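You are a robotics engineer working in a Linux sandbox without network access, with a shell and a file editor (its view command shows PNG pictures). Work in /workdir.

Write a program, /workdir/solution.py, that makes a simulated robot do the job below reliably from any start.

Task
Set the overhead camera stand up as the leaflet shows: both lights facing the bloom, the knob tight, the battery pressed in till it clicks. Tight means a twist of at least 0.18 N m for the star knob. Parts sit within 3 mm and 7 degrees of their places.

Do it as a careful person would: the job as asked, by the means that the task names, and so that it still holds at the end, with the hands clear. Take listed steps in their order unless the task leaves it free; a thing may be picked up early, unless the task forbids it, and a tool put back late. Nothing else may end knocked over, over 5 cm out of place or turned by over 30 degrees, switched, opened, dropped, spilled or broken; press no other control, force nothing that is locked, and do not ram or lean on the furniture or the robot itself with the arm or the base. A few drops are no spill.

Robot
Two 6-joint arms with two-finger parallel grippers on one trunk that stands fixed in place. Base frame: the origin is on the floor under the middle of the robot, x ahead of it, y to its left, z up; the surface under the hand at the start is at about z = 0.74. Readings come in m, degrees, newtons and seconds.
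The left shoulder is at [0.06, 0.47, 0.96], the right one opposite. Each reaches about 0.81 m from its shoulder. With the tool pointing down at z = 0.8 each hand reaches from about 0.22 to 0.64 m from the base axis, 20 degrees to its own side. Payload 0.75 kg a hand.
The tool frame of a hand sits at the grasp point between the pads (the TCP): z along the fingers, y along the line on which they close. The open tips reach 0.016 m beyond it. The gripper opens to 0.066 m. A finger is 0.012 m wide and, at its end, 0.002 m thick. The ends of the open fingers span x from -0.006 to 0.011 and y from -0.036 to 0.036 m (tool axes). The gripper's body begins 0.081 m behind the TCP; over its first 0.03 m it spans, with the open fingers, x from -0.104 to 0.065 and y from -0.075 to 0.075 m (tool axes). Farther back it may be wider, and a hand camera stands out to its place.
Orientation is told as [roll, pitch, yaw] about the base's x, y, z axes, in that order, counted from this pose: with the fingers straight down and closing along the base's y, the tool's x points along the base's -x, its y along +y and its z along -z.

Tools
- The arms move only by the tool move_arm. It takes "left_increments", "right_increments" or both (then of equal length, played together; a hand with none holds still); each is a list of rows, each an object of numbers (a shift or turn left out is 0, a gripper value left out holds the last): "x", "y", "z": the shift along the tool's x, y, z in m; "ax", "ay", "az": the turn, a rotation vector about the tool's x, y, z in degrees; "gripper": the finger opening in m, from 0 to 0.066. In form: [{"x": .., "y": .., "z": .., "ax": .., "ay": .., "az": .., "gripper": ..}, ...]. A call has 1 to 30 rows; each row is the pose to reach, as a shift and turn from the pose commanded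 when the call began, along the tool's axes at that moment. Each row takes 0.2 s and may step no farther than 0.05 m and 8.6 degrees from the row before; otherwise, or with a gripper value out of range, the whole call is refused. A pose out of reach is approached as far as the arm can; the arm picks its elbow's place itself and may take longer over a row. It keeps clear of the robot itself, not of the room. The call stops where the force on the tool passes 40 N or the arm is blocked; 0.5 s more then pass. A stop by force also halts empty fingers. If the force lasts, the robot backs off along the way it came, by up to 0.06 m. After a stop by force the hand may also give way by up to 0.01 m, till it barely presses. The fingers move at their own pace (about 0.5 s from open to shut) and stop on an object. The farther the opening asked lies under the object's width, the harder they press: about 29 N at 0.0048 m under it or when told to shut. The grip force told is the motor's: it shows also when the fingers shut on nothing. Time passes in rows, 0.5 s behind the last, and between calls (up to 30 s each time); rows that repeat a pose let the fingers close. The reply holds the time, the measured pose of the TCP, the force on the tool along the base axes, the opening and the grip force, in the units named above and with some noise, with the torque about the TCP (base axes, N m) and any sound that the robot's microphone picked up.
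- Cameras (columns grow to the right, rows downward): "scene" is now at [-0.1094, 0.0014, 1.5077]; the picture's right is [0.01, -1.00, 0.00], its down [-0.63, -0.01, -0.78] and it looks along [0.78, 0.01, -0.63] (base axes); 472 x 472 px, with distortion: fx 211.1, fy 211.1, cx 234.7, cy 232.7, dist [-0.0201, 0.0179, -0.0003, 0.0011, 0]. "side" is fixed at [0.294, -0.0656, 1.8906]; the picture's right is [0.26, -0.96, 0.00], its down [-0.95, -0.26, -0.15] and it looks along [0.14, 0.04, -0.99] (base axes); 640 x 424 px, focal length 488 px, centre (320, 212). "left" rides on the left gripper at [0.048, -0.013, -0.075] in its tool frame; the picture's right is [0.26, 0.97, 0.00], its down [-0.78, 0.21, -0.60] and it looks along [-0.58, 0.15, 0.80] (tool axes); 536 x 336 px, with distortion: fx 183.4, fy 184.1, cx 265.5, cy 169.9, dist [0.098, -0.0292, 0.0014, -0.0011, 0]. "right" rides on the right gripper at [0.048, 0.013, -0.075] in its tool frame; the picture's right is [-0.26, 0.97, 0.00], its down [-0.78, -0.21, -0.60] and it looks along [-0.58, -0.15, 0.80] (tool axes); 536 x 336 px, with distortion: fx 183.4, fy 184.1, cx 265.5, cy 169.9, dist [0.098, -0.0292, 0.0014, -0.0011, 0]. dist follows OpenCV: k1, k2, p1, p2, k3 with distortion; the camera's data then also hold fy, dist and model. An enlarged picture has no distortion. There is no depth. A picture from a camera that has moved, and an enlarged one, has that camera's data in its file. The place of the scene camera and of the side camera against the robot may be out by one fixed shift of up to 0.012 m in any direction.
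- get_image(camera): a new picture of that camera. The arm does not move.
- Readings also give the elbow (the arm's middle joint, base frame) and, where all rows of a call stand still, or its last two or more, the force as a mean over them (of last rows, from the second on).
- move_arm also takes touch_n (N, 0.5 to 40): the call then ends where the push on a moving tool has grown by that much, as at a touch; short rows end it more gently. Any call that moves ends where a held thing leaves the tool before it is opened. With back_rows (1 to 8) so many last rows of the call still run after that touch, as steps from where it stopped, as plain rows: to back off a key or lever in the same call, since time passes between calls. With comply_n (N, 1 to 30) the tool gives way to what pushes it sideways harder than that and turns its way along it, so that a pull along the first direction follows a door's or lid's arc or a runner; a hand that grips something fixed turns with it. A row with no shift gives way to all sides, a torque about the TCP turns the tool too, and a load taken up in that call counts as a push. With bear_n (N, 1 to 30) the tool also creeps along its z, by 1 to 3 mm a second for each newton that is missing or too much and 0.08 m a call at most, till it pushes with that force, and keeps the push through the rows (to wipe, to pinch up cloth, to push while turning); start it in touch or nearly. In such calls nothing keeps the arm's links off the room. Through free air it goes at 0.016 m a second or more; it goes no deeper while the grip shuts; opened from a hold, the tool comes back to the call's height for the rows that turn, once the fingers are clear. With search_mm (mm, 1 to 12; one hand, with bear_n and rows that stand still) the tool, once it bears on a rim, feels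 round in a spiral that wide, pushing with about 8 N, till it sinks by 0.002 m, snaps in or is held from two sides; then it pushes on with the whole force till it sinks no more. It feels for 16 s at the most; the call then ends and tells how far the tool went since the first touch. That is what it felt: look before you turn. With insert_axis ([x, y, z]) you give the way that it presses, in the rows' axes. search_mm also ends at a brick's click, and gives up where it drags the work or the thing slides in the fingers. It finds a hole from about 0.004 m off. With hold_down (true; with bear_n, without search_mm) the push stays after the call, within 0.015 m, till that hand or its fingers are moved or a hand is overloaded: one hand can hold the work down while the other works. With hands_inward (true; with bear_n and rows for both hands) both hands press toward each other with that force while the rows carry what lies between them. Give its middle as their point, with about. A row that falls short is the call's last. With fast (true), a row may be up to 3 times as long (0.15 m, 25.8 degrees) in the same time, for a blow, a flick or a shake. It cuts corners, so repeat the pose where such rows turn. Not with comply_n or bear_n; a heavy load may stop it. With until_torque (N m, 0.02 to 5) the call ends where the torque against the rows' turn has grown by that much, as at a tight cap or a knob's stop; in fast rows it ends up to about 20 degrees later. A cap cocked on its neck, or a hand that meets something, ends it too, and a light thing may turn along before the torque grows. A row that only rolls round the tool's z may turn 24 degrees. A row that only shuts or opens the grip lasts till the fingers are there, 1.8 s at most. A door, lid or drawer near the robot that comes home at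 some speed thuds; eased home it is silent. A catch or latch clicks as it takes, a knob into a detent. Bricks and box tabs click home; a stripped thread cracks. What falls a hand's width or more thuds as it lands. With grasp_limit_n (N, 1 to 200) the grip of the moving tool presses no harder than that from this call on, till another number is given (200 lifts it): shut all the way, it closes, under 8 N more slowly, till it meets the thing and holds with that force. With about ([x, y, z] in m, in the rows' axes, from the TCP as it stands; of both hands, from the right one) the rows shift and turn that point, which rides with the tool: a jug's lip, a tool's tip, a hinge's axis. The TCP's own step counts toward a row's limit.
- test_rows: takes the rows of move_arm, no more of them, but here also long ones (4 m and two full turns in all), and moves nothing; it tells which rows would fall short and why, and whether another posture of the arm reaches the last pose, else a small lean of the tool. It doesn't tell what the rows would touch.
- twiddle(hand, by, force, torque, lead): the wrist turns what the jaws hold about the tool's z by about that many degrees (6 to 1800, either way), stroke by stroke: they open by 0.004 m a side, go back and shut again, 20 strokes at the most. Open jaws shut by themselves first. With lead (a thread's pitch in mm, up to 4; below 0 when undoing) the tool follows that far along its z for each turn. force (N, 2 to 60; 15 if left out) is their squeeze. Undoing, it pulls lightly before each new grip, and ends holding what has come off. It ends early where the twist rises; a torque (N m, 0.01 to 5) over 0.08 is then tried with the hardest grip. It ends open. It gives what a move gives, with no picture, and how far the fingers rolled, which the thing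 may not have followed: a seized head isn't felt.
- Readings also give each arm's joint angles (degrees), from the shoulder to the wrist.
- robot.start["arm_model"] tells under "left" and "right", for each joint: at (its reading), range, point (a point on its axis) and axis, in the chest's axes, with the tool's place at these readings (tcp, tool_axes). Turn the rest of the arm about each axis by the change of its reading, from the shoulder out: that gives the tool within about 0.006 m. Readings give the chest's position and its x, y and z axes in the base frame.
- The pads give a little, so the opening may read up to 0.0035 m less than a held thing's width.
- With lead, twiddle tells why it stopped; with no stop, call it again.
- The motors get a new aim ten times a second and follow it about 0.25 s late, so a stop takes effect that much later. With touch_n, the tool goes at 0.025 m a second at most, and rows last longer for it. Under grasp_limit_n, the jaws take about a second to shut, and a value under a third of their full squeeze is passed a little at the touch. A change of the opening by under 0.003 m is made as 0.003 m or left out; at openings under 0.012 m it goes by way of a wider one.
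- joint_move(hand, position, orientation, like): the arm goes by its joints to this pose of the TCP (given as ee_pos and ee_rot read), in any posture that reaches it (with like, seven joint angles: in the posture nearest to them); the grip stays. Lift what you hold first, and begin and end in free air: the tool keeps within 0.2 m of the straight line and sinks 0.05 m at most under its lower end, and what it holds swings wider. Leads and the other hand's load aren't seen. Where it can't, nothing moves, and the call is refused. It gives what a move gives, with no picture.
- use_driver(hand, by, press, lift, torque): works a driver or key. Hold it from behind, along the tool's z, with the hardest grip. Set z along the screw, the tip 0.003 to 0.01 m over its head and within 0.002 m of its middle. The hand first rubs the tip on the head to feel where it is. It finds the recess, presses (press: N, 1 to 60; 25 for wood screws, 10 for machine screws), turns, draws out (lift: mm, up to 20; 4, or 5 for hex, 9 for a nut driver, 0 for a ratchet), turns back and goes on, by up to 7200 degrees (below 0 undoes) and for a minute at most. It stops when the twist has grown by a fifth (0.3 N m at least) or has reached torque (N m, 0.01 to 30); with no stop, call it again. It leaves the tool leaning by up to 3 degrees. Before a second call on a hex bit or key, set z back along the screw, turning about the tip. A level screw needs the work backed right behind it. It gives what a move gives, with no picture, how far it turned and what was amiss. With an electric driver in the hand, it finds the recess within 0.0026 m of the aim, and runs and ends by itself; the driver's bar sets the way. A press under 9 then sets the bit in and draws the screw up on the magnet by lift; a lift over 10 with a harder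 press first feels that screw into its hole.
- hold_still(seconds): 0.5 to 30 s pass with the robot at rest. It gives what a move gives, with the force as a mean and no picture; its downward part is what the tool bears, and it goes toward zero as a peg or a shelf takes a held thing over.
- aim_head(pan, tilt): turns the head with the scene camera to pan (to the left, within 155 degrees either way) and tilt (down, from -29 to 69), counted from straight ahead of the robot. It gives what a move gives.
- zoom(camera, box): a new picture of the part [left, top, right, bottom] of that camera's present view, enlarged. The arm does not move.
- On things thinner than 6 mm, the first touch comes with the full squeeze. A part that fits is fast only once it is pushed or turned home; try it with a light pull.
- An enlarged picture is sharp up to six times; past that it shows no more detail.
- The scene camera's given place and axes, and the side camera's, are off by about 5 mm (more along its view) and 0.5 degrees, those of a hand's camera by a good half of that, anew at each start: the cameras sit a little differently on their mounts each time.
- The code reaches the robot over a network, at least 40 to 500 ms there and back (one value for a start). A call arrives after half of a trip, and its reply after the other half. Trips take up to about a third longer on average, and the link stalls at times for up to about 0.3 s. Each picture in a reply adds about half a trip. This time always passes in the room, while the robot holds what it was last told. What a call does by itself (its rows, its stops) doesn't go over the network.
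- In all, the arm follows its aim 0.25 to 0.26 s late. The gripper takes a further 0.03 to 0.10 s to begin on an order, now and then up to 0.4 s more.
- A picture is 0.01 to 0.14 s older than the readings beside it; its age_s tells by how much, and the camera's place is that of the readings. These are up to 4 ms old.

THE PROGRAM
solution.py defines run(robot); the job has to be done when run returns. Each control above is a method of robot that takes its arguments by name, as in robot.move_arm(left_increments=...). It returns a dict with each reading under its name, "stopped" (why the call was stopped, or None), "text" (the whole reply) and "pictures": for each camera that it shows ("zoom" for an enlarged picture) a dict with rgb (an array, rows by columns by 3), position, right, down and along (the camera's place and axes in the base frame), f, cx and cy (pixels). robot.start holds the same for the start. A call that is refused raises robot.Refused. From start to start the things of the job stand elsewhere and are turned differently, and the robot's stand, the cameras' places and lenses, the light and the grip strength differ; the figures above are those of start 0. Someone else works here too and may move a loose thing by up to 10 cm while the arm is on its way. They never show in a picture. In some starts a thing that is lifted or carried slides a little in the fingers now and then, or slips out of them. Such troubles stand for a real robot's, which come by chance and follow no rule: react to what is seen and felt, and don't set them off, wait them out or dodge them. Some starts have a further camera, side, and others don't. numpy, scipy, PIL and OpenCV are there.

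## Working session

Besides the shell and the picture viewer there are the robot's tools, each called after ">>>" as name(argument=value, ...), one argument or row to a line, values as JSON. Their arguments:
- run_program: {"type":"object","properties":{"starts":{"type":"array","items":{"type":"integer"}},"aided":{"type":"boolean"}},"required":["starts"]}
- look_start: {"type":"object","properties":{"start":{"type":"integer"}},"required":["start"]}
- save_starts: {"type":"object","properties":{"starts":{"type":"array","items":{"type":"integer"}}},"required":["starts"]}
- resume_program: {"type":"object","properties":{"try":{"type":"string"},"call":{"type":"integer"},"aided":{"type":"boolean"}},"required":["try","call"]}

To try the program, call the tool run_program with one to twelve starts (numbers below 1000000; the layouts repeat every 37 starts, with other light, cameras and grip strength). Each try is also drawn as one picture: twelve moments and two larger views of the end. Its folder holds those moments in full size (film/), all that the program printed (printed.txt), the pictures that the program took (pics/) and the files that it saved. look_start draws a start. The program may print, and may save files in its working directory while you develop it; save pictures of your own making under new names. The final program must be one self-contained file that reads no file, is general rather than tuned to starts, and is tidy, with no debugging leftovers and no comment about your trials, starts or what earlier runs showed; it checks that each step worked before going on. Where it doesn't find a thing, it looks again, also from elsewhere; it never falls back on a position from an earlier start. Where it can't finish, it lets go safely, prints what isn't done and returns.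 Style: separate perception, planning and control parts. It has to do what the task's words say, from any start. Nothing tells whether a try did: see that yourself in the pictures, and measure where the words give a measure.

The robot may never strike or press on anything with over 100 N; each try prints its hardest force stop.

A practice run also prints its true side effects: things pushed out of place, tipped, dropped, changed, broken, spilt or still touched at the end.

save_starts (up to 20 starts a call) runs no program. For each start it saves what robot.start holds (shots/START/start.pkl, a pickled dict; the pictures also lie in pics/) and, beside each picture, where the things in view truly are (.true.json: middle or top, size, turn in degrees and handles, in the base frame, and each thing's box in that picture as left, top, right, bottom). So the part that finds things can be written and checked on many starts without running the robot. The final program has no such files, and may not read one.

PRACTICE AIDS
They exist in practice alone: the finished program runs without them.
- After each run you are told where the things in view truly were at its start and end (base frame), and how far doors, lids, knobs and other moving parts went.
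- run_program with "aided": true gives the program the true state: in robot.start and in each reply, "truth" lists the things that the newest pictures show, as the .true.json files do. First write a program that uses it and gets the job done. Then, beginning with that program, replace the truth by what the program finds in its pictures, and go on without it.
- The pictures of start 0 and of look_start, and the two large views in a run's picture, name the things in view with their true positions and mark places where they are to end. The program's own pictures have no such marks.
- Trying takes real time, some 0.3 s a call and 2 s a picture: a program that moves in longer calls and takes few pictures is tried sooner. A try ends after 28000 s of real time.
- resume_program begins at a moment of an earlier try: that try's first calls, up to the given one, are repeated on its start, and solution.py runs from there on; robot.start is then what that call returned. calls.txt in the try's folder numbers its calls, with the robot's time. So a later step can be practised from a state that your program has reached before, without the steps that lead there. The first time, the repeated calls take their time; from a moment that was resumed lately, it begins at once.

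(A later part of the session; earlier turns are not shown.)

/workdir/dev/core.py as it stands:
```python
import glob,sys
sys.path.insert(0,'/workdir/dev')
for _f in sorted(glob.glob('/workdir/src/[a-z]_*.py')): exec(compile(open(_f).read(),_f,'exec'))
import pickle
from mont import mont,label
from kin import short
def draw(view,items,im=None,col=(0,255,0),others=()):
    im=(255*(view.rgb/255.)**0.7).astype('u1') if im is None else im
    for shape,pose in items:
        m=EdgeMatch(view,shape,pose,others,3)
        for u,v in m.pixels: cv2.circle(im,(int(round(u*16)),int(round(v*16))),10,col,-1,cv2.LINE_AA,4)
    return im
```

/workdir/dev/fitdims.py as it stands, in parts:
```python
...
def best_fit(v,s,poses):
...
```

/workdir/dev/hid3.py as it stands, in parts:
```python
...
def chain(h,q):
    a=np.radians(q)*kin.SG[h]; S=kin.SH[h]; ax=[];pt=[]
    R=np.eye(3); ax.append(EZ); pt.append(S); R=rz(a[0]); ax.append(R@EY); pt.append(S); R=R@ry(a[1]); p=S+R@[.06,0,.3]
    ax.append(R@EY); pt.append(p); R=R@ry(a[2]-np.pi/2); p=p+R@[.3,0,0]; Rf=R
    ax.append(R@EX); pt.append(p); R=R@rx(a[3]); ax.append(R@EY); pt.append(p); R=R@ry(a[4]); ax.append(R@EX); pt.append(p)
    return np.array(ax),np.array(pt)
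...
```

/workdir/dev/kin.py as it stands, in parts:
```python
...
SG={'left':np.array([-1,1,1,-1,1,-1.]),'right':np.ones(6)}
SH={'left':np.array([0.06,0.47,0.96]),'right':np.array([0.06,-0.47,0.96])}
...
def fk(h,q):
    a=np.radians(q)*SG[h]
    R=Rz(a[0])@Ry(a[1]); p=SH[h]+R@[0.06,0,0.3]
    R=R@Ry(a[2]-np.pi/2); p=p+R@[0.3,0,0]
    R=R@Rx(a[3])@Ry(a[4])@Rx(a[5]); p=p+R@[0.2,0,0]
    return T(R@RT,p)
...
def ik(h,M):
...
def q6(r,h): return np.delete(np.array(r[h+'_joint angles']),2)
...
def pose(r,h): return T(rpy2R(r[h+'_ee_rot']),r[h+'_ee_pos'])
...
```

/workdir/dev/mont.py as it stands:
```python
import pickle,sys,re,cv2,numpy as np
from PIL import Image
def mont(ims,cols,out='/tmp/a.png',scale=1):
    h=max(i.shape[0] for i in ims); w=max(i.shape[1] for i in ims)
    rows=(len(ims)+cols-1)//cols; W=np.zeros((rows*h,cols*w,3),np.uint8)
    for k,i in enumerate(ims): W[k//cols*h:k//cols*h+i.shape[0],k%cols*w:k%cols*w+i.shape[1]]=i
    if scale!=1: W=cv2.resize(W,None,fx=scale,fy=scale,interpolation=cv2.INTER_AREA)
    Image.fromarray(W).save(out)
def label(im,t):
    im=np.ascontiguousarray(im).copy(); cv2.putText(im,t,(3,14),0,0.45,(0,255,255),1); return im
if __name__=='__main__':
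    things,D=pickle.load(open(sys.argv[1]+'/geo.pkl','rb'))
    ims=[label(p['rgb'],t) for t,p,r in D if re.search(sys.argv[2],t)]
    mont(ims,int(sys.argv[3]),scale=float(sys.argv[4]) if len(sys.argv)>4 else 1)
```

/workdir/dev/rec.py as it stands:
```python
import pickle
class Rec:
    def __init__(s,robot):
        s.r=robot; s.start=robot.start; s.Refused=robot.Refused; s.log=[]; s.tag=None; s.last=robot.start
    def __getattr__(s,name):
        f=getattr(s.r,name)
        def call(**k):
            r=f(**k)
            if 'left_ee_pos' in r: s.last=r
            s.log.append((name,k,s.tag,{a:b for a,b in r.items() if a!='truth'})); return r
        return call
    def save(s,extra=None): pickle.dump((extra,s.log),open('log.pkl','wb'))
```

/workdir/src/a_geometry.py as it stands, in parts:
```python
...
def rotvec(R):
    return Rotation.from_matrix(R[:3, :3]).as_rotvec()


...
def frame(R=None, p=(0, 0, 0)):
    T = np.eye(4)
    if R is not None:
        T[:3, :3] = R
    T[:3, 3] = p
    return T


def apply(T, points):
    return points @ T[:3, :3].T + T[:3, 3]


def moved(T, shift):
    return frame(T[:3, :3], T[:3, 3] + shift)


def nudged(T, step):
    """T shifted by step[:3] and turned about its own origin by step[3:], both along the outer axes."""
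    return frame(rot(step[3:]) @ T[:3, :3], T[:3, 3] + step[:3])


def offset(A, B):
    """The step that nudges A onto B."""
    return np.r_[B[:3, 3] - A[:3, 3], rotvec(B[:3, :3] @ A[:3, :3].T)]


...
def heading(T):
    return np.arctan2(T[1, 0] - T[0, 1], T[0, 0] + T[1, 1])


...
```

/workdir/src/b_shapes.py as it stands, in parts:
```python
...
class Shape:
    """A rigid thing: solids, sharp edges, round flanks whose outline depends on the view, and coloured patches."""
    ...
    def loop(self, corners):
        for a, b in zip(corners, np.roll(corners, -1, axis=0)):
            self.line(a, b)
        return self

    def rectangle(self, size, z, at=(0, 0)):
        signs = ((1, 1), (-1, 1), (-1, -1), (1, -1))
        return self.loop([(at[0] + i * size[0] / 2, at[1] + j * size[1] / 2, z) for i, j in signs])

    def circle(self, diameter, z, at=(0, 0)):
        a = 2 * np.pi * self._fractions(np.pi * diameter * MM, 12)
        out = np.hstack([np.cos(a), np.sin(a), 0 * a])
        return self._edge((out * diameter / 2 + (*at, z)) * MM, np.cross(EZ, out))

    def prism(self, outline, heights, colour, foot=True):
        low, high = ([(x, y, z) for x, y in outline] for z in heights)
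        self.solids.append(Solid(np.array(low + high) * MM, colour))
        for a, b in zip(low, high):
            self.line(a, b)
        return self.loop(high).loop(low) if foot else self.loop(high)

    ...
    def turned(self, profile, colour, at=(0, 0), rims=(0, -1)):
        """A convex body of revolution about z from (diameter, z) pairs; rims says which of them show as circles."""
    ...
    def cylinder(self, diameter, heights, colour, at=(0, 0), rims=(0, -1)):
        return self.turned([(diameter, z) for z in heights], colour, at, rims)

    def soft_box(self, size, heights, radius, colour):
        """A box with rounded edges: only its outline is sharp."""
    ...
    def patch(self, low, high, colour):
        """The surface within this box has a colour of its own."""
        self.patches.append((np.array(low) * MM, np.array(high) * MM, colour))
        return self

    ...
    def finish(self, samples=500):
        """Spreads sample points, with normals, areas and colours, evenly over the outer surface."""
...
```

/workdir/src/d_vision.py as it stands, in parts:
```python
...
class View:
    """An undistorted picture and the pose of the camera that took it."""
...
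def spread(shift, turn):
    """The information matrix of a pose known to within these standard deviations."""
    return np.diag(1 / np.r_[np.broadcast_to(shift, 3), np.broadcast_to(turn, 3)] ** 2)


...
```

```bash
cd /workdir/dev; cat > fr2.py <<'EOF'
from core import *
import kin
np.set_printoptions(precision=2,suppress=True,linewidth=200)
def grav(h,q):
    a=np.radians(q)*kin.SG[h]; M=kin.fk(h,q); S=kin.SH[h]; u=rz(a[0])@EX
    re=(ry(a[1])@[.06,0,.3])[0]; rw=re+0.3*np.cos(a[1]+a[2]-np.pi/2); rt=(M[:3,3]-S)@u
    return re,rw,rt
ims=[]
for r in sorted(glob.glob('/workdir/runs/009*')):
    t,log=pickle.load(open(f'{r}/log.pkl','rb'))
    for h in ('left','right'):
        X=[];E=[];Dn=[]
        for name,k,tag,rep in log:
            if isinstance(tag,tuple) and tag[0] in('lag','creep') and tag[1]==h:
                qc=tag[2]; q=min(kin.ik(h,kin.pose(rep,h)),key=lambda x:norm(x-qc),default=kin.q6(rep,h))
                if tag[0]=='lag':
                    if tag[4]>0: X.append(grav(h,q)); E.append(q-qc); Dn.append(np.sign(tag[3]))
                    last=q
                elif r.endswith('22') and h=='left': print('creep',np.sign(tag[3][1]),q-qc,q-last); last=q
        X,E,Dn=map(np.array,(X,E,Dn))
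        for j in range(6):
            for s in (1,-1):
                m=Dn[:,j]==s; A=np.c_[np.ones(m.sum()),X[m][:,1] if j==1 else X[m][:,1]-X[m][:,0]] if j in(1,2) else np.ones((m.sum(),1))
                c=np.linalg.lstsq(A,E[m,j],rcond=None)[0]; print(f'{r[-2:]}{h[0]} j{j}{"+" if s>0 else "-"}' if s>0 else '   -',c,'sd %.2f'%np.std(E[m,j]-A@c),end=' ')
            print(end='\n' if j%3==2 else '| ')
    if r.endswith('22'):
        ims=[label(rep['pictures']['zoom']['rgb'],str(tag)) for name,k,tag,rep in log if name=='zoom']
        ims=[(255*(i/255.)**0.6).astype('u1') for i in ims]
        mont(ims[0:6:2]+ims[1:6:2],3,'/tmp/a.png',0.85); mont(ims[6::2]+ims[7::2],4,'/tmp/b.png',0.65)
EOF
python3 fr2.py
```

```text
creep -1 [ 0.1   2.12 -0.04  0.05  0.13  0.09] [-0.07 -0.07  0.09  0.   -0.02 -0.07]
creep -1 [ 0.12  2.08 -0.   -0.05  0.11  0.12] [ 0.02 -0.04  0.04 -0.1  -0.02  0.03]
creep -1 [ 0.11  2.04  0.05 -0.05  0.09  0.11] [-0.01 -0.04  0.05  0.   -0.01 -0.01]
creep 1 [-0.17  0.19  0.73 -0.08 -0.2  -0.09] [-0.06  0.13 -0.25  0.2   0.16 -0.07]
creep 1 [-0.16  0.25  0.6  -0.08 -0.12 -0.08] [ 0.01  0.06 -0.14 -0.    0.08  0.01]
creep 1 [-0.13  0.34  0.46 -0.08 -0.08 -0.05] [ 0.03  0.09 -0.14 -0.    0.05  0.04]
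creep -1 [-0.05  3.05 -0.33 -0.12  0.43 -0.18] [-0.01 -0.11  0.13 -0.09 -0.08  0.06]
creep -1 [-0.08  2.87 -0.05 -0.12  0.27 -0.25] [-0.03 -0.18  0.27  0.   -0.16 -0.07]
creep -1 [-0.08  2.91 -0.23 -0.1   0.38 -0.18] [-0.    0.04 -0.17  0.01  0.11  0.06]
creep 1 [-0.21  0.23  0.86 -0.45 -0.12 -0.3 ] [ 0.03  0.14 -0.3   0.01  0.17  0.02]
creep 1 [-0.2   0.14  1.01 -0.44 -0.28 -0.32] [ 0.01 -0.08  0.15  0.01 -0.16 -0.02]
creep 1 [-0.16  0.29  0.73 -0.43 -0.14 -0.29] [ 0.05  0.14 -0.29  0.01  0.15  0.03]
creep -1 [ 0.01  1.96 -0.18 -0.08  0.29  0.03] [-0.04 -0.05  0.07 -0.   -0.03 -0.13]
creep -1 [-0.02  1.87 -0.03 -0.07  0.16 -0.04] [-0.03 -0.09  0.15  0.01 -0.12 -0.06]
creep -1 [-0.05  1.83  0.04 -0.08  0.16 -0.08] [-0.03 -0.04  0.07 -0.   -0.01 -0.04]
creep 1 [-0.28 -0.01  1.03 -0.37 -0.36 -0.38] [ 0.01  0.08 -0.17  0.08  0.1  -0.09]
creep 1 [-0.29 -0.01  0.95 -0.36 -0.4  -0.34] [-0.01  0.   -0.08  0.01 -0.03  0.05]
creep 1 [-0.26  0.08  0.81 -0.37 -0.31 -0.35] [ 0.03  0.09 -0.13 -0.01  0.08 -0.02]
creep -1 [ 0.03  2.14 -0.11 -0.09  0.22 -0.14] [-0.14 -0.11  0.11  0.   -0.03 -0.12]
creep -1 [ 0.01  2.05  0.02 -0.07  0.15 -0.1 ] [-0.02 -0.09  0.13  0.02 -0.07  0.05]
creep -1 [-0.01  2.01  0.06 -0.08  0.15 -0.11] [-0.01 -0.04  0.04 -0.    0.01 -0.01]
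creep 1 [-0.19  0.29  0.64 -0.31 -0.08 -0.19] [ 0.03  0.01 -0.1   0.13  0.04  0.16]
creep 1 [-0.15  0.29  0.56 -0.38 -0.11 -0.2 ] [ 0.04  0.   -0.08 -0.07 -0.03 -0.01]
creep 1 [-0.12  0.33  0.49 -0.37 -0.09 -0.16] [ 0.03  0.04 -0.07  0.01  0.02  0.04]
22l j0+ [-0.21] sd 0.07    - [0.14] sd 0.11 | 22l j1+ [-0.74  1.99] sd 0.15    - [-0.33  6.18] sd 0.15 | 22l j2+ [  4.28 -15.01] sd 0.24    - [ 11.   -33.97] sd 0.24 
22l j3+ [-0.32] sd 0.17    - [0.08] sd 0.20 | 22l j4+ [-0.15] sd 0.23    - [0.24] sd 0.19 | 22l j5+ [-0.13] sd 0.19    - [0.12] sd 0.20 
22r j0+ [-0.17] sd 0.09    - [0.15] sd 0.08 | 22r j1+ [-1.14  2.94] sd 0.12    - [0.53 4.35] sd 0.15 | 22r j2+ [-3.56 11.4 ] sd 0.19    - [  5.13 -14.83] sd 0.33 
22r j3+ [-0.25] sd 0.18    - [0.06] sd 0.25 | 22r j4+ [-0.19] sd 0.21    - [0.35] sd 0.22 | 22r j5+ [-0.22] sd 0.21    - [0.2] sd 0.22 
34l j0+ [-0.15] sd 0.11    - [0.14] sd 0.08 | 34l j1+ [-0.5   1.38] sd 0.17    - [-0.25  6.07] sd 0.20 | 34l j2+ [  4.35 -15.42] sd 0.32    - [  4.32 -11.54] sd 0.30 
34l j3+ [-0.22] sd 0.21    - [0.14] sd 0.27 | 34l j4+ [-0.31] sd 0.16    - [0.36] sd 0.21 | 34l j5+ [-0.14] sd 0.20    - [0.14] sd 0.18 
34r j0+ [-0.15] sd 0.07    - [0.15] sd 0.11 | 34r j1+ [ 0.8  -1.93] sd 0.11    - [0.02 5.53] sd 0.18 | 34r j2+ [-4.84 15.63] sd 0.31    - [-3.68 16.39] sd 0.34 
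34r j3+ [-0.17] sd 0.30    - [0.08] sd 0.20 | 34r j4+ [-0.52] sd 0.20    - [0.44] sd 0.20 | 34r j5+ [-0.27] sd 0.31    - [0.14] sd 0.18 
```

View /tmp/a.png

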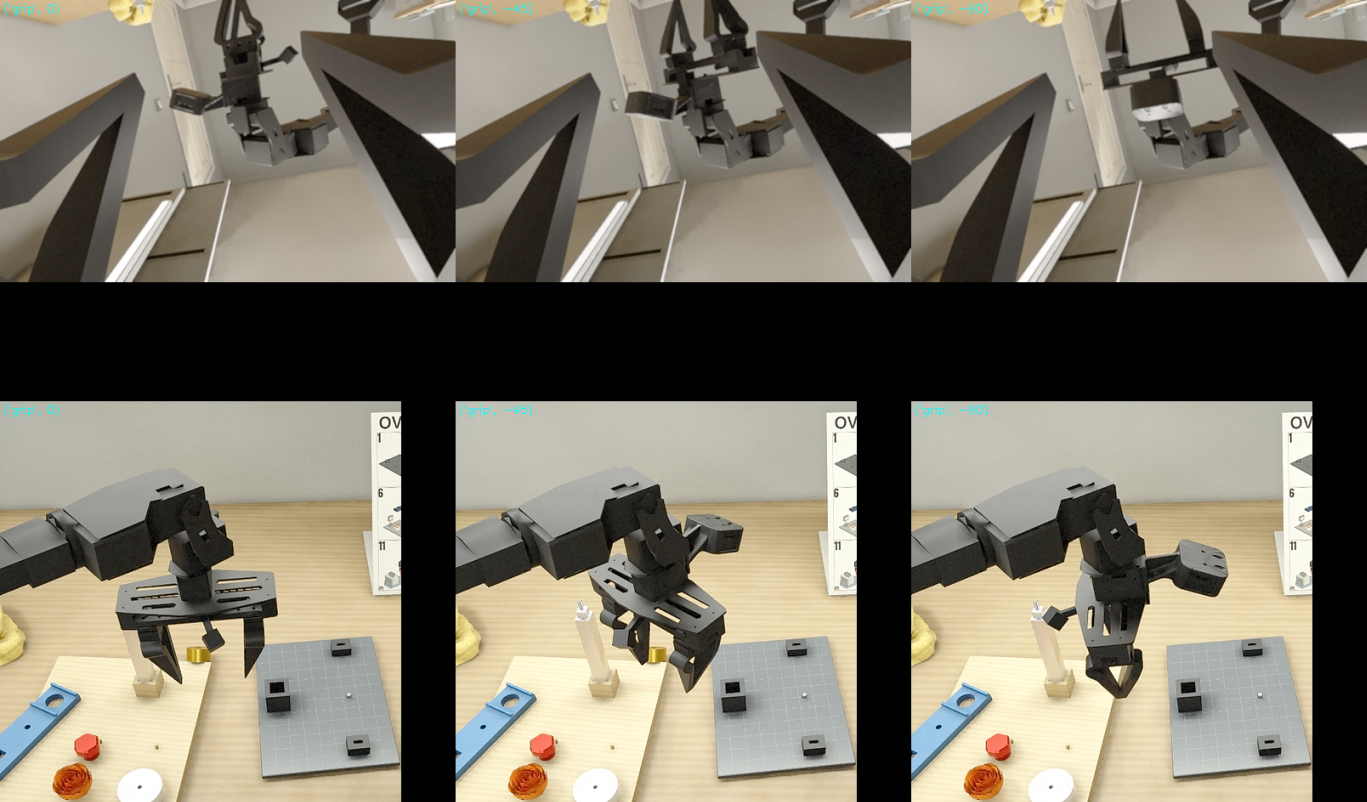

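View /tmp/b.png

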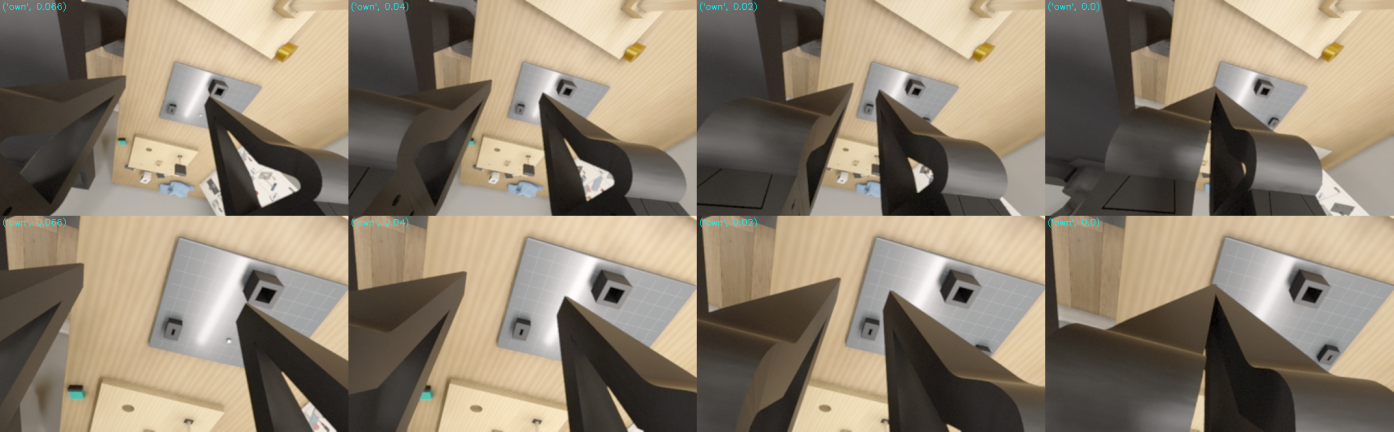

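```bash
cd /workdir
cat > src/c_kit.py <<'EOF'


def base_shape():
    shape = Shape(4).box((250, 190), (0, 10), 'plate', foot=False)
    shape.spacing = 2 * MM
    shape.box((35, 35), (10, 45), 'dark', (0, 65), foot=False).rectangle((21, 21), 45, (0, 65))
    for x in (-96, 96):
        shape.box((23, 31), (10, 26), 'dark', (x, -40), foot=False).rectangle((5, 13), 26, (x, -40))
    return shape.cylinder(6, (10, 16), 'steel', (0, -40), rims=(1,)).finish(900)


def parts_board_shape():
    shape = Shape(5).box((240, 280), (0, 18), 'board', foot=False)
    shape.spacing = 2.5 * MM
    shape.box((31, 31), (18, 48), 'board', (40, 80), foot=False)
    for at in ((75, -25), (-5, -20)):
        shape.cylinder(5, (18, 26), 'board', at, rims=())
    return shape.finish(900)


def gear_board_shape():
    shape = Shape(5).box((230, 260), (0, 18), 'board', foot=False)
    shape.spacing = 2.5 * MM
    shape.box((39, 25), (18, 26), 'board', (25, 0), foot=False).circle(26, 18, (-55, -65)).circle(8, 18, (70, -75))
    return shape.rectangle((5, 13), 18, (-60, 70)).rectangle((5, 13), 18, (60, 70)).finish(900)


def plinth_shape():
    return Shape(2.5).cylinder(56, (0, 20), 'white').circle(5, 20).finish()


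def bloom_shape():
    shape = Shape(1.5).cylinder(4, (0, 13), 'stalk', rims=(0,))
    return shape.turned([(12, 13), (36, 22), (45, 34), (43, 42), (26, 48)], 'petal', rims=()).finish()


def light_shape():
    shape = Shape(1.5).box((4, 12), (0, 14), 'steel').box((14, 20), (14, 18), 'dark')
    shape.cylinder(8, (18, 54), 'steel', rims=()).soft_box((16, 46), (54, 94), 3, 'dark')
    shape.loop([(8, -20.3, 56.8), (8, 20.3, 56.8), (8, 20.3, 91.2), (8, -20.3, 91.2)])
    return shape.patch((7.9, -20.3, 56.8), (8, 20.3, 91.2), 'led').finish()


def column_shape():
    shape = Shape(3).box((20, 20), (0, 150), 'mirror')
    shape.spacing = 1.5 * MM
    return shape.box((12, 12), (150, 161), 'steel', foot=False).cylinder(6, (161, 175), 'steel', rims=(1,)).finish()


def boom_shape():
    shape = Shape(3).box((48, 205), (0, 12), 'blue')
    shape.spacing = 2 * MM
    for y in (-98.3, -56.7):
        shape.box((48, 4), (12, 18), 'blue', (0, y), foot=False)
    for z in (0, 12):
        shape.circle(25, z, (0, -77.5)).rectangle((13, 13), z, (0, 27.5))
    return shape.circle(7, 12, (0, -24.5)).cylinder(7, (12, 28), 'steel', (0, 83.5), rims=(1,)).finish(700)


def knob_shape():
    corners = [(16.5 * np.cos(a), 16.5 * np.sin(a)) for a in np.arange(6) * np.pi / 3]
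    return Shape(1.5).cylinder(24, (0, 14), 'red').circle(6, 0).prism(corners, (14, 27), 'red').finish()


def weight_shape():
    return Shape(2).cylinder(36, (0, 20), 'brass').circle(8, 0).circle(8, 20).finish()


def camera_shape():
    shape = Shape(2).box((52, 36), (14, 46), 'white').cylinder(24, (0, 14), 'dark').rectangle((29, 15), 46)
    shape.loop([(-20.2, -18, 18), (20.2, -18, 18), (20.2, -18, 42), (-20.2, -18, 42)])
    shape.patch((-20.2, -18, 18), (20.2, -17.9, 42), 'dark').patch((-14.5, -7.5, 45.9), (14.5, 7.5, 46), 'hollow')
    return shape.finish()


def battery_shape():
    return Shape(1.5).box((28, 14), (0, 25), 'teal').box((28, 14), (25, 31), 'dark', foot=False).finish()


def microphone_shape():
    shape = Shape(1.5).turned([(4, 0), (6, 2), (6, 10)], 'steel', rims=(0,)).cylinder(14, (10, 32), 'dark', rims=(0,))
    return shape.turned([(18, 32), (21, 34), (21, 53), (17, 57), (8, 60)], 'dark').finish()
EOF
cat > src/f_arm_model.py <<'EOF'


# ======================================================================================================================
# The robot's model: kinematics and calibration
# ======================================================================================================================

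HANDS = ('left', 'right')
DOWNWARD = np.diag([-1.0, 1.0, -1.0])
TABLE = 0.74


def other_hand(hand):
    return HANDS[1 - HANDS.index(hand)]


class Chain:
    """One arm's kinematics. Joint angles are radians about z, y, y, x, y, x; the wrist is always kept bent one way."""

    UPPER_ARM, FOREARM, HAND = np.array([0.06, 0, 0.3]), 0.3, 0.2
    TOOL_AXES = np.array([[0.0, 0, 1], [0, 1, 0], [-1, 0, 0]])
    LOW = np.array([-165, -95, 22, -168, 14, -168]) * DEG
    HIGH = np.array([165, 66, 165, 168, 120, 168]) * DEG

    def __init__(self, start, hand):
        model, chest = start['arm_model'][hand], np.array(start['chest position'])
        self.shoulder = chest + model['point'][1]
        self.signs = np.array([-1, 1, 1, -1, 1, -1]) if model['axis'][0][2] < 0 else np.ones(6)
        tool = frame(Rotation.from_matrix(np.array(model['tool_axes']).T).as_matrix(), chest + model['tcp'])
        self.told_mount = inv(tool) @ View.of(start['pictures'][hand]).pose
        self.mount = self.told_mount
        self.offsets = np.zeros(6)

    def links(self, q):
        """The elbow, the wrist, the forearm's axes and the tool's pose at the given angles."""
        upper = rz(q[0]) @ ry(q[1])
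        elbow = self.shoulder + upper @ self.UPPER_ARM
        fore = upper @ ry(q[2] - np.pi / 2) @ rx(q[3])
        wrist = elbow + self.FOREARM * fore[:, 0]
        hand = fore @ ry(q[4]) @ rx(q[5])
        return elbow, wrist, fore, frame(hand @ self.TOOL_AXES, wrist + self.HAND * hand[:, 0])

    def told(self, q):
        """The tool's pose as the robot reckons it."""
        return self.links(q)[3]

    def tool(self, q):
        """The tool's true pose."""
        return self.links(q + self.offsets)[3]

    def jacobian(self, q):
        elbow, wrist, fore, tool = self.links(q)
        side = rz(q[0])[:, 1]
        axes = np.array([EZ, side, side, fore[:, 0], fore[:, 1], tool[:3, 2]])
        points = np.array([self.shoulder, self.shoulder, elbow, wrist, wrist, wrist])
        return np.vstack([np.cross(axes, tool[:3, 3] - points).T, axes.T])

    def solve(self, pose, slack=0.0):
        """The joint readings that truly put the tool at the pose, or None."""
        wrist = pose[:3, 3] - self.HAND * pose[:3, 2] - self.shoulder
        upper, distance = norm(self.UPPER_ARM), norm(wrist)
        bend = (upper ** 2 + self.FOREARM ** 2 - distance ** 2) / (2 * upper * self.FOREARM)
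        if abs(bend) >= 1:
            return None
        crook = np.arctan2(self.UPPER_ARM[0], self.UPPER_ARM[2])
        lift = np.arccos((upper ** 2 + distance ** 2 - self.FOREARM ** 2) / (2 * upper * distance))
        waist = np.arctan2(wrist[1], wrist[0])
        shoulder = np.arctan2(np.hypot(wrist[0], wrist[1]), wrist[2]) - lift - crook
        elbow = np.pi - np.arccos(bend) + crook
        W = (rz(waist) @ ry(shoulder + elbow - np.pi / 2)).T @ pose[:3, :3] @ self.TOOL_AXES.T
        q = np.array([waist, shoulder, elbow, np.arctan2(W[1, 0], -W[2, 0]), np.arccos(np.clip(W[0, 0], -1, 1)),
                      np.arctan2(W[0, 1], W[0, 2])]) - self.offsets
        return q if (q > self.LOW - slack).all() and (q < self.HIGH + slack).all() else None

    def sharpened(self, q, told):
        """Joint angles that agree with the noisy joint readings and with the much steadier reading of the tool."""
        weights = 1 / np.repeat([0.1 * MM, 0.06 * DEG], 3) ** 2
        for _ in range(2):
            J = self.jacobian(q)
            q = q + np.linalg.solve(J.T * weights @ J + np.eye(6) / (0.15 * DEG) ** 2,
                                    J.T * weights @ offset(self.told(q), told))
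        return q


class Calibration:
    """Finds the joint offsets and where the cameras sit, from sightings of the base plate, which lies flat."""

    def __init__(self, chains, base_pose):
        self.chains, self.sightings = chains, []
        self.first_guess = frame(rz(heading(base_pose)), [*base_pose[:2, 3], TABLE])
        self.values = np.zeros(34)
        arm = np.r_[np.array([2, 2, 2, 4, 3, 3]) * DEG, [4 * MM] * 3, [0.3 * DEG] * 3]
        self.spreads = np.r_[arm, arm, [10 * MM] * 3, [0.6 * DEG] * 3, 0.05, 0.05, 3 * MM, 0.2]

    def _unpack(self, values):
        arms = {hand: (values[12 * i:][:6], self.chains[hand].told_mount @ nudged(np.eye(4), values[12 * i + 6:][:6]))
                for i, hand in enumerate(HANDS)}
        return arms, values[24:30], nudged(self.first_guess, np.r_[values[30:33], 0, 0, values[33]])

    @property
    def base_pose(self):
        return self._unpack(self.values)[2]

    def scene_pose(self, told):
        return nudged(told, self.values[24:30])

    def add(self, camera, source, view, fit):
        """Takes in one sighting; its source is the arm's joint angles, or the told pose of the scene camera."""
        lever = np.eye(6)
        lever[:3, 3:] = np.cross(fit.pose[:3, 3] - view.eye, np.eye(3))
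        doubt = 4 * inv(fit.information + spread(0.05, 0.5)) + lever @ inv(spread(0.4 * MM, 0.1 * DEG)) @ lever.T
        self.sightings.append((camera, source, inv(view.pose) @ fit.pose, np.linalg.cholesky(inv(doubt)).T))
        for _ in range(4):
            errors = self._errors(self.values)
            weights = 1 / np.sqrt(1 + (errors ** 2).mean(1, keepdims=True) / 4)
            J = np.array([((self._errors(self.values + 1e-6 * e) - errors) * weights).ravel() / 1e-6
                          for e in np.eye(34)]).T
            prior = np.diag(1 / self.spreads ** 2)
            self.values -= np.linalg.solve(J.T @ J + prior, J.T @ (errors * weights).ravel() + prior @ self.values)
        for hand, (offsets, mount) in self._unpack(self.values)[0].items():
            self.chains[hand].offsets, self.chains[hand].mount = offsets.copy(), mount

    def _errors(self, values):
        arms, scene, base = self._unpack(values)
        errors = []
        for camera, source, seen, whitening in self.sightings:
            if camera in arms:
                pose = self.chains[camera].told(source + arms[camera][0]) @ arms[camera][1]
            else:
                pose = nudged(source, scene)
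            errors.append(whitening @ offset(base, pose @ seen))
        return np.array(errors)
EOF
cat > src/h_control.py <<'EOF'


# ======================================================================================================================
# Control: moving the soft, sticky arms accurately
# ======================================================================================================================

OPEN = 0.066
ROW_SHIFT, ROW_TURN, ROWS = 0.045, 7.5 * DEG, 30


class Arm:
    """Drives one arm along joint paths. Each joint trails its command by its friction; the commands allow for that."""

    def __init__(self, robot, hand):
        self.robot, self.hand = robot, hand
        self.chain = Chain(robot.start, hand)
        self.read(robot.start)
        self.aim = self.q.copy()
        self.trim = np.zeros((2, 6))
        self.opening = OPEN
        self.grip_limit = 200

    def read(self, reply):
        told = frame(Rotation.from_euler('xyz', reply[f'{self.hand}_ee_rot'], degrees=True).as_matrix() @ DOWNWARD,
                     reply[f'{self.hand}_ee_pos'])
        self.q = self.chain.sharpened(np.delete(reply[f'{self.hand}_joint angles'], 2) * DEG * self.chain.signs, told)
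        self.gap = reply[f'{self.hand}_finger_gap']
        self.force = np.array(reply[f'{self.hand}_force'])
        self.torque = np.array(reply[f'{self.hand}_torque'])
        self.reply = reply

    @property
    def pose(self):
        return self.chain.tool(self.q)

    def _lags(self, q):
        """Where the joints come to rest against their commands after rising (row 0) and after falling (row 1)."""
        reach = norm((self.chain.links(q)[1] - self.chain.shoulder)[:2])
        return np.array([[-0.16, 0.3 * reach, -0.1, -0.22, -0.25, -0.22],
                         [0.16, 5.7 * reach, 0.9, 0.18, 0.33, 0.2]]) * DEG + self.trim

    def _send(self, aims, **options):
        """Sends joint commands as rows, with rows put in wherever a step would be too long."""
        origin, poses, last = self.chain.told(self.aim), [], self.aim
        for aim in aims:
            step = offset(self.chain.told(last), self.chain.told(aim))
            pieces = int(max(norm(step[:3]) / ROW_SHIFT, norm(step[3:]) / ROW_TURN)) + 1
            poses += [last + (aim - last) * (i + 1) / pieces for i in range(pieces)]
            last = aim
        for first in range(0, len(poses), ROWS):
            rows = []
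            for aim in poses[first:first + ROWS]:
                step = inv(origin) @ self.chain.told(aim)
                values = np.r_[step[:3, 3], rotvec(step) / DEG, self.opening]
                rows.append(dict(zip(('x', 'y', 'z', 'ax', 'ay', 'az', 'gripper'), values.tolist())))
            self.read(self.robot.move_arm(**{f'{self.hand}_increments': rows}, **options))
            self.aim, origin = aim, self.chain.told(aim)
            if self.reply['stopped']:
                self.forget_aim()
                return False
        return True

    def forget_aim(self):
        """After the robot has moved the arm by itself, its command is only known to be near the arm."""
        self.aim = self.q - self._lags(self.q).mean(0)

    def follow(self, path, learn=True, **options):
        """Goes through the joint angles of the path, one row each, and says whether it got through unstopped."""
        aims, aim, last = [], self.aim, self.q
        still = 0.012 * DEG
        sense = np.zeros(6)
        for q in path:
            step = q - last
            moving = np.abs(step) > still
            sense = np.where(moving, np.sign(step), sense)
            lags = self._lags(q)
            aim = np.where(moving, q - np.where(sense > 0, lags[0], lags[1]), aim)
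            last = np.where(moving, q, last)
            aims.append(aim)
        before = self.q
        if not self._send(aims + aims[-1:], **options):
            return False
        if learn:
            for j in np.flatnonzero(sense):
                miss = self.q[j] - last[j]
                if abs(self.q[j] - before[j]) < 0.03 * DEG and miss * sense[j] < 0:
                    miss -= sense[j] * 0.03 * DEG
                self.trim[int(sense[j] < 0), j] += np.clip(miss, -1 * DEG, 1 * DEG)
        return True

    def glide(self, corners, speed=1.0, **options):
        """Moves along straight joint-space legs through the corners, easing in and out."""
        corners = np.array([self.q] + list(corners))
        fine = np.vstack([np.linspace(a, b, 12, endpoint=False) for a, b in zip(corners, corners[1:])] + [corners[-1:]])
        poses = [self.chain.told(q) for q in fine]
        steps = [offset(a, b) for a, b in zip(poses, poses[1:])]
        costs = [max(norm(s[:3]) / 0.036, norm(s[3:]) / (6 * DEG), np.abs(dq).max() / (8 * DEG)) + 1e-6
                 for s, dq in zip(steps, np.diff(fine, axis=0))]
        along = np.r_[0, np.cumsum(costs)] / speed
        count = int(along[-1]) + 3
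        weights = np.minimum(np.minimum(np.arange(1, count + 1), np.arange(count, 0, -1)), 3)
        marks = np.cumsum(weights) / weights.sum() * along[-1]
        return self.follow(np.stack([np.interp(marks, along, fine[:, j]) for j in range(6)], 1), **options)

    def straight(self, pose, pace=0.012, **options):
        """Moves the tool to a pose along a straight line, by about pace a row."""
        start, step = self.pose, offset(self.pose, pose)
        count = int(max(norm(step[:3]) / pace, norm(step[3:]) / (4 * DEG))) + 1
        path = [self.chain.solve(nudged(start, step * (i + 1) / count), 6 * DEG) for i in range(count)]
        if any(q is None for q in path):
            raise Setback(f'the {self.hand} hand cannot reach its goal')
        return self.follow(path, **options)

    def settle(self, pose, point=(0, 0, 0), within=0.5 * MM, loose=None, tries=6):
        """Corrects the arm till a point that rides with the tool is at its place; along loose, more error is allowed."""
        point = np.asarray(point, float)
        weights = np.eye(3) if loose is None else np.eye(3) - 0.7 * np.outer(loose, loose)
        for attempt in range(tries + 1):
            error = norm(weights @ (apply(pose, point) - apply(self.pose, point)))
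            if attempt == tries or (error < within and norm(offset(self.pose, pose)[3:]) < 0.5 * DEG):
                return error
            self.straight(pose)

    def grip(self, opening, limit=200):
        """Opens or shuts the fingers, pressing with the limit at most."""
        self.opening = float(np.clip(opening, 0, OPEN))
        options = {} if limit == self.grip_limit else {'grasp_limit_n': limit}
        self.grip_limit = limit
        self._send([self.aim] * (3 if limit == 200 else 8), **options)


class Setback(Exception):
    """A step went wrong and has to be tried again."""
EOF
cat > solution.py <<'EOF'
import sys; sys.path.insert(0,'/workdir/dev')
from core import *
from rec import Rec
np.set_printoptions(precision=2,suppress=True,linewidth=200)
import fitdims
def run(robot):
    robot=Rec(robot); out={}
    try: go(robot,out)
    finally: robot.save(out)
def go(robot,out):
    rng=np.random.default_rng(2); log=open('log.txt','w')
    def P(*a): print(*a,file=log,flush=True)
    arms={h:Arm(robot,h) for h in HANDS}
    base=[t for t in robot.start['truth'] if 'base' in t['name']][0]; c=np.array(base['centre']); B=frame(rz(base['yaw']*DEG),[*c[:2],TABLE]); S=base_shape()
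    cal=Calibration({h:a.chain for h,a in arms.items()},B)
    park={'left':frame(DOWNWARD,[0.25,0.55,1.15]),'right':frame(DOWNWARD,[0.25,-0.5,1.15])}
    def goto(h,M): return arms[h].glide([arms[h].chain.solve(M)])
    def shot(h,X,k):
        a=arms[h]; p=robot.start['pictures'][h]; l=apply(inv(a.pose@a.chain.mount),X); u,v=p['cx']+p['f']*l[0]/l[2],p['cy']+p['f']*l[1]/l[2]
        w,hh=536/k/2,336/k/2; u=np.clip(u,w,536-w); v=np.clip(v,hh,336-hh)
        V=View.of(robot.zoom(camera=h,box=[u-w,v-hh,u+w,v+hh])['pictures']['zoom'])
        q=a.chain.sharpened(a.q,V.pose@inv(a.chain.told_mount)); V.pose=a.chain.tool(q)@a.chain.mount; return V,q
    for h in HANDS: goto(h,park[h]); P(h,offset(arms[h].pose,park[h])*[1e3,1e3,1e3,57,57,57])
    for h in HANDS:
        n=0
        while n<10:
            R=rz(rng.uniform(-3,3))@ry(rng.uniform(-1.0,0.7))@rx(rng.uniform(-.4,.4))@DOWNWARD
            p=c-R@np.array([rng.uniform(-0.02,0.02),0,rng.uniform(0.24,0.3)]); M=frame(R,p)
            if p[2]<1.0 or arms[h].chain.solve(M) is None: continue
            n+=1; ok=goto(h,M); e=offset(arms[h].pose,M)*[1e3,1e3,1e3,57,57,57]
            V,q=shot(h,c,2); f=fitdims.best_fit(V,S,[cal.base_pose]); d=offset(cal.base_pose,f.pose)
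            if f.support>0.6: cal.add(h,q,V,f)
            P(h,ok,'arrive',e,'sup %.2f'%f.support,d*[1e3,1e3,1e3,57,57,57])
        P('offsets',arms[h].chain.offsets/DEG,offset(arms[h].chain.told_mount,arms[h].chain.mount)*[1e3,1e3,1e3,57,57,57],offset(B,cal.base_pose)*[1e3,1e3,1e3,57,57,57])
        # settle tests
        for M in (frame(DOWNWARD,[0.36,0.05*(1 if h=='left' else -1),0.98]),frame(rz(1.)@ry(0.6)@DOWNWARD,[0.33,0.0,0.88])):
            goto(h,moved(M,0.04*EZ)); a=arms[h]
            for i in range(5):
                M=moved(M,rng.normal(0,1.2*MM,3)); es=[]
                for k in range(5):
                    a.straight(M); es.append(offset(a.pose,M)[:3]*1e3)
                    if norm(es[-1][:2])<0.2: break
                P('settle',np.array(es).round(1).tolist())
            for k in range(4):
                M=moved(M,-0.004*EZ); a.straight(M,pace=0.002); P('  down',offset(a.pose,M)[:3]*1e3)
            goto(h,moved(M,0.1*EZ))
        goto(h,park[h])
    out['cal']=(cal.values,)
    # gripper pictures
    L,Rr=arms['left'],arms['right']; out['grip']=[]
    Rt=rx(50*DEG)@rz(np.pi/2)@DOWNWARD
    for flip in (0,np.pi):
        Mr=frame(rx(65*DEG)@rz(np.pi/2+flip)@DOWNWARD,[0.30,-0.13,1.06 if flip==0 else 1.0])
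        if Rr.chain.solve(Mr) is not None: break
    goto('right',Mr)
    for yaw in (0,-45,-90,-135,45,90):
        M=frame(rz(yaw*DEG)@DOWNWARD,[0.30,0.10,0.98])
        if L.chain.solve(M) is None: continue
        goto('left',M); L.settle(M)
        for X,k in ((apply(M,np.array([0,0,-0.02])),5),(apply(M,np.array([0,0,-0.11])),2)):
            V,q=shot('right',X,k); out['grip'].append((yaw,k,V.rgb,V.f,V.centre+0.5,inv(L.pose)@V.pose,L.gap))
    for g in (0.066,0.04,0.02,0.0):
        L.grip(g); V,q=shot('left',L.pose[:3,3],2); out['grip'].append(('own',g,V.rgb,V.f,V.centre+0.5,L.chain.mount,L.gap))
    L.grip(0.066); goto('left',park['left'])
    # how near may the hands come?
    A=frame(rx(-60*DEG)@rz(np.pi/2)@DOWNWARD,[0.36,0.02,0.93]); 
    for tl,tr in ((-60,60),(-45,45)):
        A=frame(rx(tl*DEG)@rz(np.pi/2)@DOWNWARD,[0.36,0.0,0.93]); Bq=frame(rx(tr*DEG)@DOWNWARD,[0.36,0.0,0.93])
        if L.chain.solve(A) is None: A=A@frame(rz(np.pi))
        P('handover',tl,L.chain.solve(A)/DEG,Rr.chain.solve(Bq)/DEG, 'x of left',A[:3,0])
        back=lambda M,d: M@frame(None,[0,0,-d])
        goto('right',back(Bq,0.1)); goto('left',back(A,0.1)); L.grip(0.035); Rr.grip(0.045); L.straight(back(A,0.005)); L.settle(back(A,0.005))
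        for d in (0.07,0.05,0.03,0.02,0.01,0.005):
            ok=Rr.straight(back(Bq,d)); P(d,ok,offset(Rr.pose,back(Bq,d))*[1e3,1e3,1e3,57,57,57],Rr.force,Rr.reply['stopped'],Rr.reply['text'].split('head pan')[1][20:])
        V,q=shot('right',A[:3,3],1.5); out['grip'].append(('ho',tl,V.rgb,V.f,V.centre+0.5,V.pose,0))
        Rr.straight(back(Bq,0.1)); L.straight(back(A,0.1))
EOF
```

```text
(no output)
```

>>> run_program(
  starts=[9],
  aided=true,
)

```text
start 9: the program crashed; ended at 235 s after 136 calls; force stops 0; side effects: none; picture: runs/010_start9/film.png
truly, at the start (base frame, m): camera stand base middle [0.409, 0.078, 0.762], turned 176.0 degrees; turntable plinth middle [0.311, 0.321, 0.768], turned -88.0 degrees; sample bloom middle [0.307, 0.406, 0.769], turned -88.0 degrees; mini panel light middle [0.505, -0.169, 0.791], turned -88.0 degrees; mini panel light middle [0.44, -0.415, 0.748], turned 143.0 degrees; square column middle [0.489, 0.363, 0.845], turned -88.0 degrees; boom arm middle [0.402, 0.48, 0.772], turned -88.0 degrees; counterweight middle [0.441, 0.295, 0.768], turned -40.0 degrees; cube camera middle [0.334, -0.414, 0.763], turned 174.0 degrees; microphone middle [0.389, -0.124, 0.769], turned -89.0 degrees; star knob middle [0.409, 0.541, 0.753], turned 109.0 degrees; camera battery middle [0.494, -0.333, 0.765], turned 39.0 degrees; stand parts board middle [0.407, 0.4, 0.764], turned -88.0 degrees; camera gear board middle [0.437, -0.232, 0.753], turned -88.0 degrees
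truly, at the end (base frame, m): camera stand base middle [0.409, 0.078, 0.762], turned 176.0 degrees; turntable plinth middle [0.311, 0.321, 0.768], turned -88.0 degrees; sample bloom middle [0.307, 0.406, 0.769], turned -88.0 degrees; mini panel light middle [0.505, -0.169, 0.791], turned -88.0 degrees; mini panel light middle [0.44, -0.415, 0.748], turned 143.0 degrees; square column middle [0.489, 0.363, 0.845], turned -88.0 degrees; boom arm middle [0.402, 0.48, 0.772], turned -88.0 degrees; counterweight middle [0.441, 0.295, 0.768], turned -40.0 degrees; cube camera middle [0.334, -0.414, 0.763], turned 174.0 degrees; microphone middle [0.389, -0.124, 0.769], turned -89.0 degrees; star knob middle [0.409, 0.541, 0.753], turned 109.0 degrees; camera battery middle [0.494, -0.333, 0.765], turned 39.0 degrees; camera gear board middle [0.437, -0.232, 0.753], turned -88.0 degrees
Traceback (most recent call last):
  File "solution.py", line 8, in run
    try: go(robot,out)
         ~~^^^^^^^^^^^
  File "solution.py", line 37, in go
    goto(h,moved(M,0.04*EZ)); a=arms[h]
    ~~~~^^^^^^^^^^^^^^^^^^^^
  File "solution.py", line 17, in goto
    def goto(h,M): return arms[h].glide([arms[h].chain.solve(M)])
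                          ~~~~~~~~~~~~~^^^^^^^^^^^^^^^^^^^^^^^^^^
  File "/workdir/src/h_control.py", line 93, in glide
    corners = np.array([self.q] + list(corners))
ValueError: setting an array element with a sequence. The requested array has an inhomogeneous shape after 1 dimensions. The detected shape was (2,) + inhomogeneous part.
```

```bash
cd /workdir; cat $(ls -d runs/* | tail -1)/log.txt
```

```text
left [ 2.3  -2.6  -0.5   0.6   0.9  -0.09]
right [ 1.4   3.   -1.5  -1.    0.79 -0.01]
left True arrive [-3.42  0.77 -9.18  0.51  1.58  0.  ] sup 0.91 [18.98  1.75  7.89  1.6  -3.38 -0.04]
left True arrive [ 7.95  3.95 -0.83 -0.41 -0.27  0.69] sup 0.90 [ 0.15 -0.01 -1.16  0.64 -0.25  0.26]
left True arrive [-1.62  1.18 -8.93  0.83  0.78 -1.25] sup 0.91 [ 3.36  2.21 -0.14  0.32 -0.3  -0.33]
left True arrive [-0.43  0.35  2.28 -0.57  0.5   0.05] sup 0.94 [-0.26 -0.91 -0.58 -0.51  0.48 -0.14]
left True arrive [ 1.19 -0.5  -0.13  0.18  0.49  0.73] sup 0.87 [-1.9   0.69 -1.06  0.33  0.52 -0.29]
left True arrive [-0.38  2.33 -0.25  0.87 -0.35 -0.36] sup 0.89 [-0.65  0.94  0.08  0.23  0.28 -0.13]
left True arrive [-1.84 -2.38 -0.57 -0.3   0.28 -0.16] sup 0.87 [-0.1  -0.02  0.04 -0.15  0.3  -0.12]
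left True arrive [ 1.    0.31 -0.62 -0.06  0.15  0.36] sup 0.91 [ 0.01  0.01 -0.19 -0.52  0.13 -0.1 ]
left True arrive [-0.83 -0.73 -0.69  0.23 -0.14 -0.41] sup 0.90 [ 0.08  0.07  0.75  0.39  0.38 -0.3 ]
left True arrive [-1.8   0.58  0.26  0.07 -0.25 -0.23] sup 0.94 [-0.39 -0.65 -1.27 -0.42  0.02  0.1 ]
offsets [ 0.19 -0.62  0.6  -4.2  -0.29  1.88] [ 0.12  0.92  1.19 -0.07 -0.19  0.01] [ -8.18 -11.2   -1.39   0.     0.    -1.86]
settle [[0.4, -0.4, -2.2], [-0.0, -0.0, -2.6]]
settle [[0.3, 0.6, -2.5], [0.3, 0.0, 2.0], [-0.0, -1.5, 3.2], [0.5, 0.0, -0.1], [-0.1, 0.5, -1.4]]
settle [[0.2, -0.3, 2.0], [0.1, 0.4, 0.1], [0.0, 0.4, -0.3], [-0.4, 0.2, -0.4], [-0.2, -0.8, -1.1]]
settle [[-0.0, -0.1, 0.5]]
settle [[-0.1, 0.2, 0.4], [1.1, -0.4, -0.6], [0.1, 1.1, 1.0], [0.1, -0.4, 0.4], [0.0, -0.3, 0.3]]
  down [-0.1  -0.17  0.26]
  down [-0.39  0.01  1.19]
  down [ 0.02 -0.3  -0.49]
  down [-0.8  -0.27 -0.69]
settle [[-0.1, 0.7, -5.0], [0.5, 0.3, -0.1], [-1.1, -1.1, 2.0], [-0.5, -1.4, 2.7], [1.1, -1.2, 1.6]]
settle [[-0.2, 0.4, -0.0], [0.2, -0.5, -0.2], [1.1, -0.2, -0.8], [-1.0, 0.6, 0.6], [-1.4, 0.7, 0.2]]
settle [[0.1, -0.2, 0.6], [0.3, -0.1, 0.4], [-0.8, 0.9, -2.1], [-1.2, 0.6, -2.8], [0.3, -0.3, -0.3]]
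settle [[1.1, -1.6, 2.8], [-0.4, -0.5, 1.6], [-0.5, -0.2, 0.7], [-0.7, 1.4, -1.3], [0.4, -0.2, 0.7]]
settle [[0.4, -1.0, 1.5], [-0.2, 0.5, 0.4], [-0.7, 0.5, -1.6], [-0.3, -0.3, 1.6], [1.2, -0.6, 1.8]]
  down [-0.19  0.94 -1.6 ]
  down [-0.54  0.62 -1.64]
  down [-0.16  0.27  0.17]
  down [ 0.12 -0.33 -0.19]
right True arrive [ -0.57   0.17 -11.16  -0.92   0.62   0.06] sup 0.95 [-18.58  28.52   8.72   3.9    4.06   2.33]
right True arrive [-0.99  3.51  0.83  0.92  0.49  1.14] sup 0.87 [ 2.58 -5.34  3.    0.77  1.   -0.08]
right True arrive [-2.11 -1.83 -9.05 -1.29  0.88  0.18] sup 0.91 [ 0.11  0.61 -0.83  0.7   0.95 -0.07]
right True arrive [ 0.9   1.57  1.22  0.55  0.36 -0.13] sup 0.92 [ 1.32  1.67  2.61  0.86  0.16 -0.13]
right True arrive [ 5.89 -6.65 -1.55 -0.53  0.1  -0.85] sup 0.91 [-0.67 -0.5  -2.76  0.49  0.23 -0.18]
right True arrive [-2.21  0.47 -0.41 -0.4  -0.28  0.14] sup 0.90 [-0.47 -1.35 -2.16  0.68 -0.13 -0.11]
right True arrive [-0.36 -0.44 -0.11  0.28  0.3   0.17] sup 0.93 [-0.    1.17 -0.28  0.71  0.37  0.19]
right True arrive [-0.52 -1.41 -0.2  -0.14  0.68 -0.56] sup 0.92 [-0.01  1.49 -0.46  0.57  0.18  0.13]
right True arrive [ 1.97  3.4   2.59  0.63 -0.42  0.09] sup 0.92 [-0.12  1.58  0.24  0.55  0.69  0.04]
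right True arrive [ 1.08 -0.37 -0.63 -0.02  0.23 -0.13] sup 0.92 [-0.17  0.76 -0.84  0.53  0.38  0.2 ]
offsets [ 1.7   0.77 -0.08 -6.25 -0.86  0.86] [-2.15 -1.37 -1.44 -0.15  0.13  0.01] [ 3.53 -2.72 -2.45  0.    0.    0.82]
settle [[-0.0, 0.3, -2.4], [0.2, -0.7, -1.0], [0.2, 0.2, 1.7], [-0.5, 0.3, 0.4], [-0.1, 0.1, 0.2]]
settle [[0.3, 0.5, -0.4], [0.3, 0.4, 1.0], [-1.0, -1.4, -0.4], [-0.1, -0.6, -0.3], [0.1, 0.3, -1.1]]
settle [[-0.2, -0.3, -1.4], [-0.3, 0.1, -0.2], [-0.1, -0.2, 0.4], [0.5, 0.3, -0.3], [0.9, 1.1, -0.1]]
settle [[0.7, 0.4, 0.6], [-0.0, -0.8, 0.7], [-0.3, 0.4, 0.8], [0.2, 0.6, 0.7], [0.2, -0.4, -1.2]]
settle [[0.3, -0.3, -0.2], [-1.0, -0.1, -0.3], [-0.6, 0.4, -0.6], [0.3, -0.2, -0.5], [-0.2, 0.0, -0.3]]
  down [-0.25  0.22  2.64]
  down [-0.01 -0.13  0.66]
  down [ 0.4   0.11 -0.55]
  down [ 0.22  0.35 -0.67]
```

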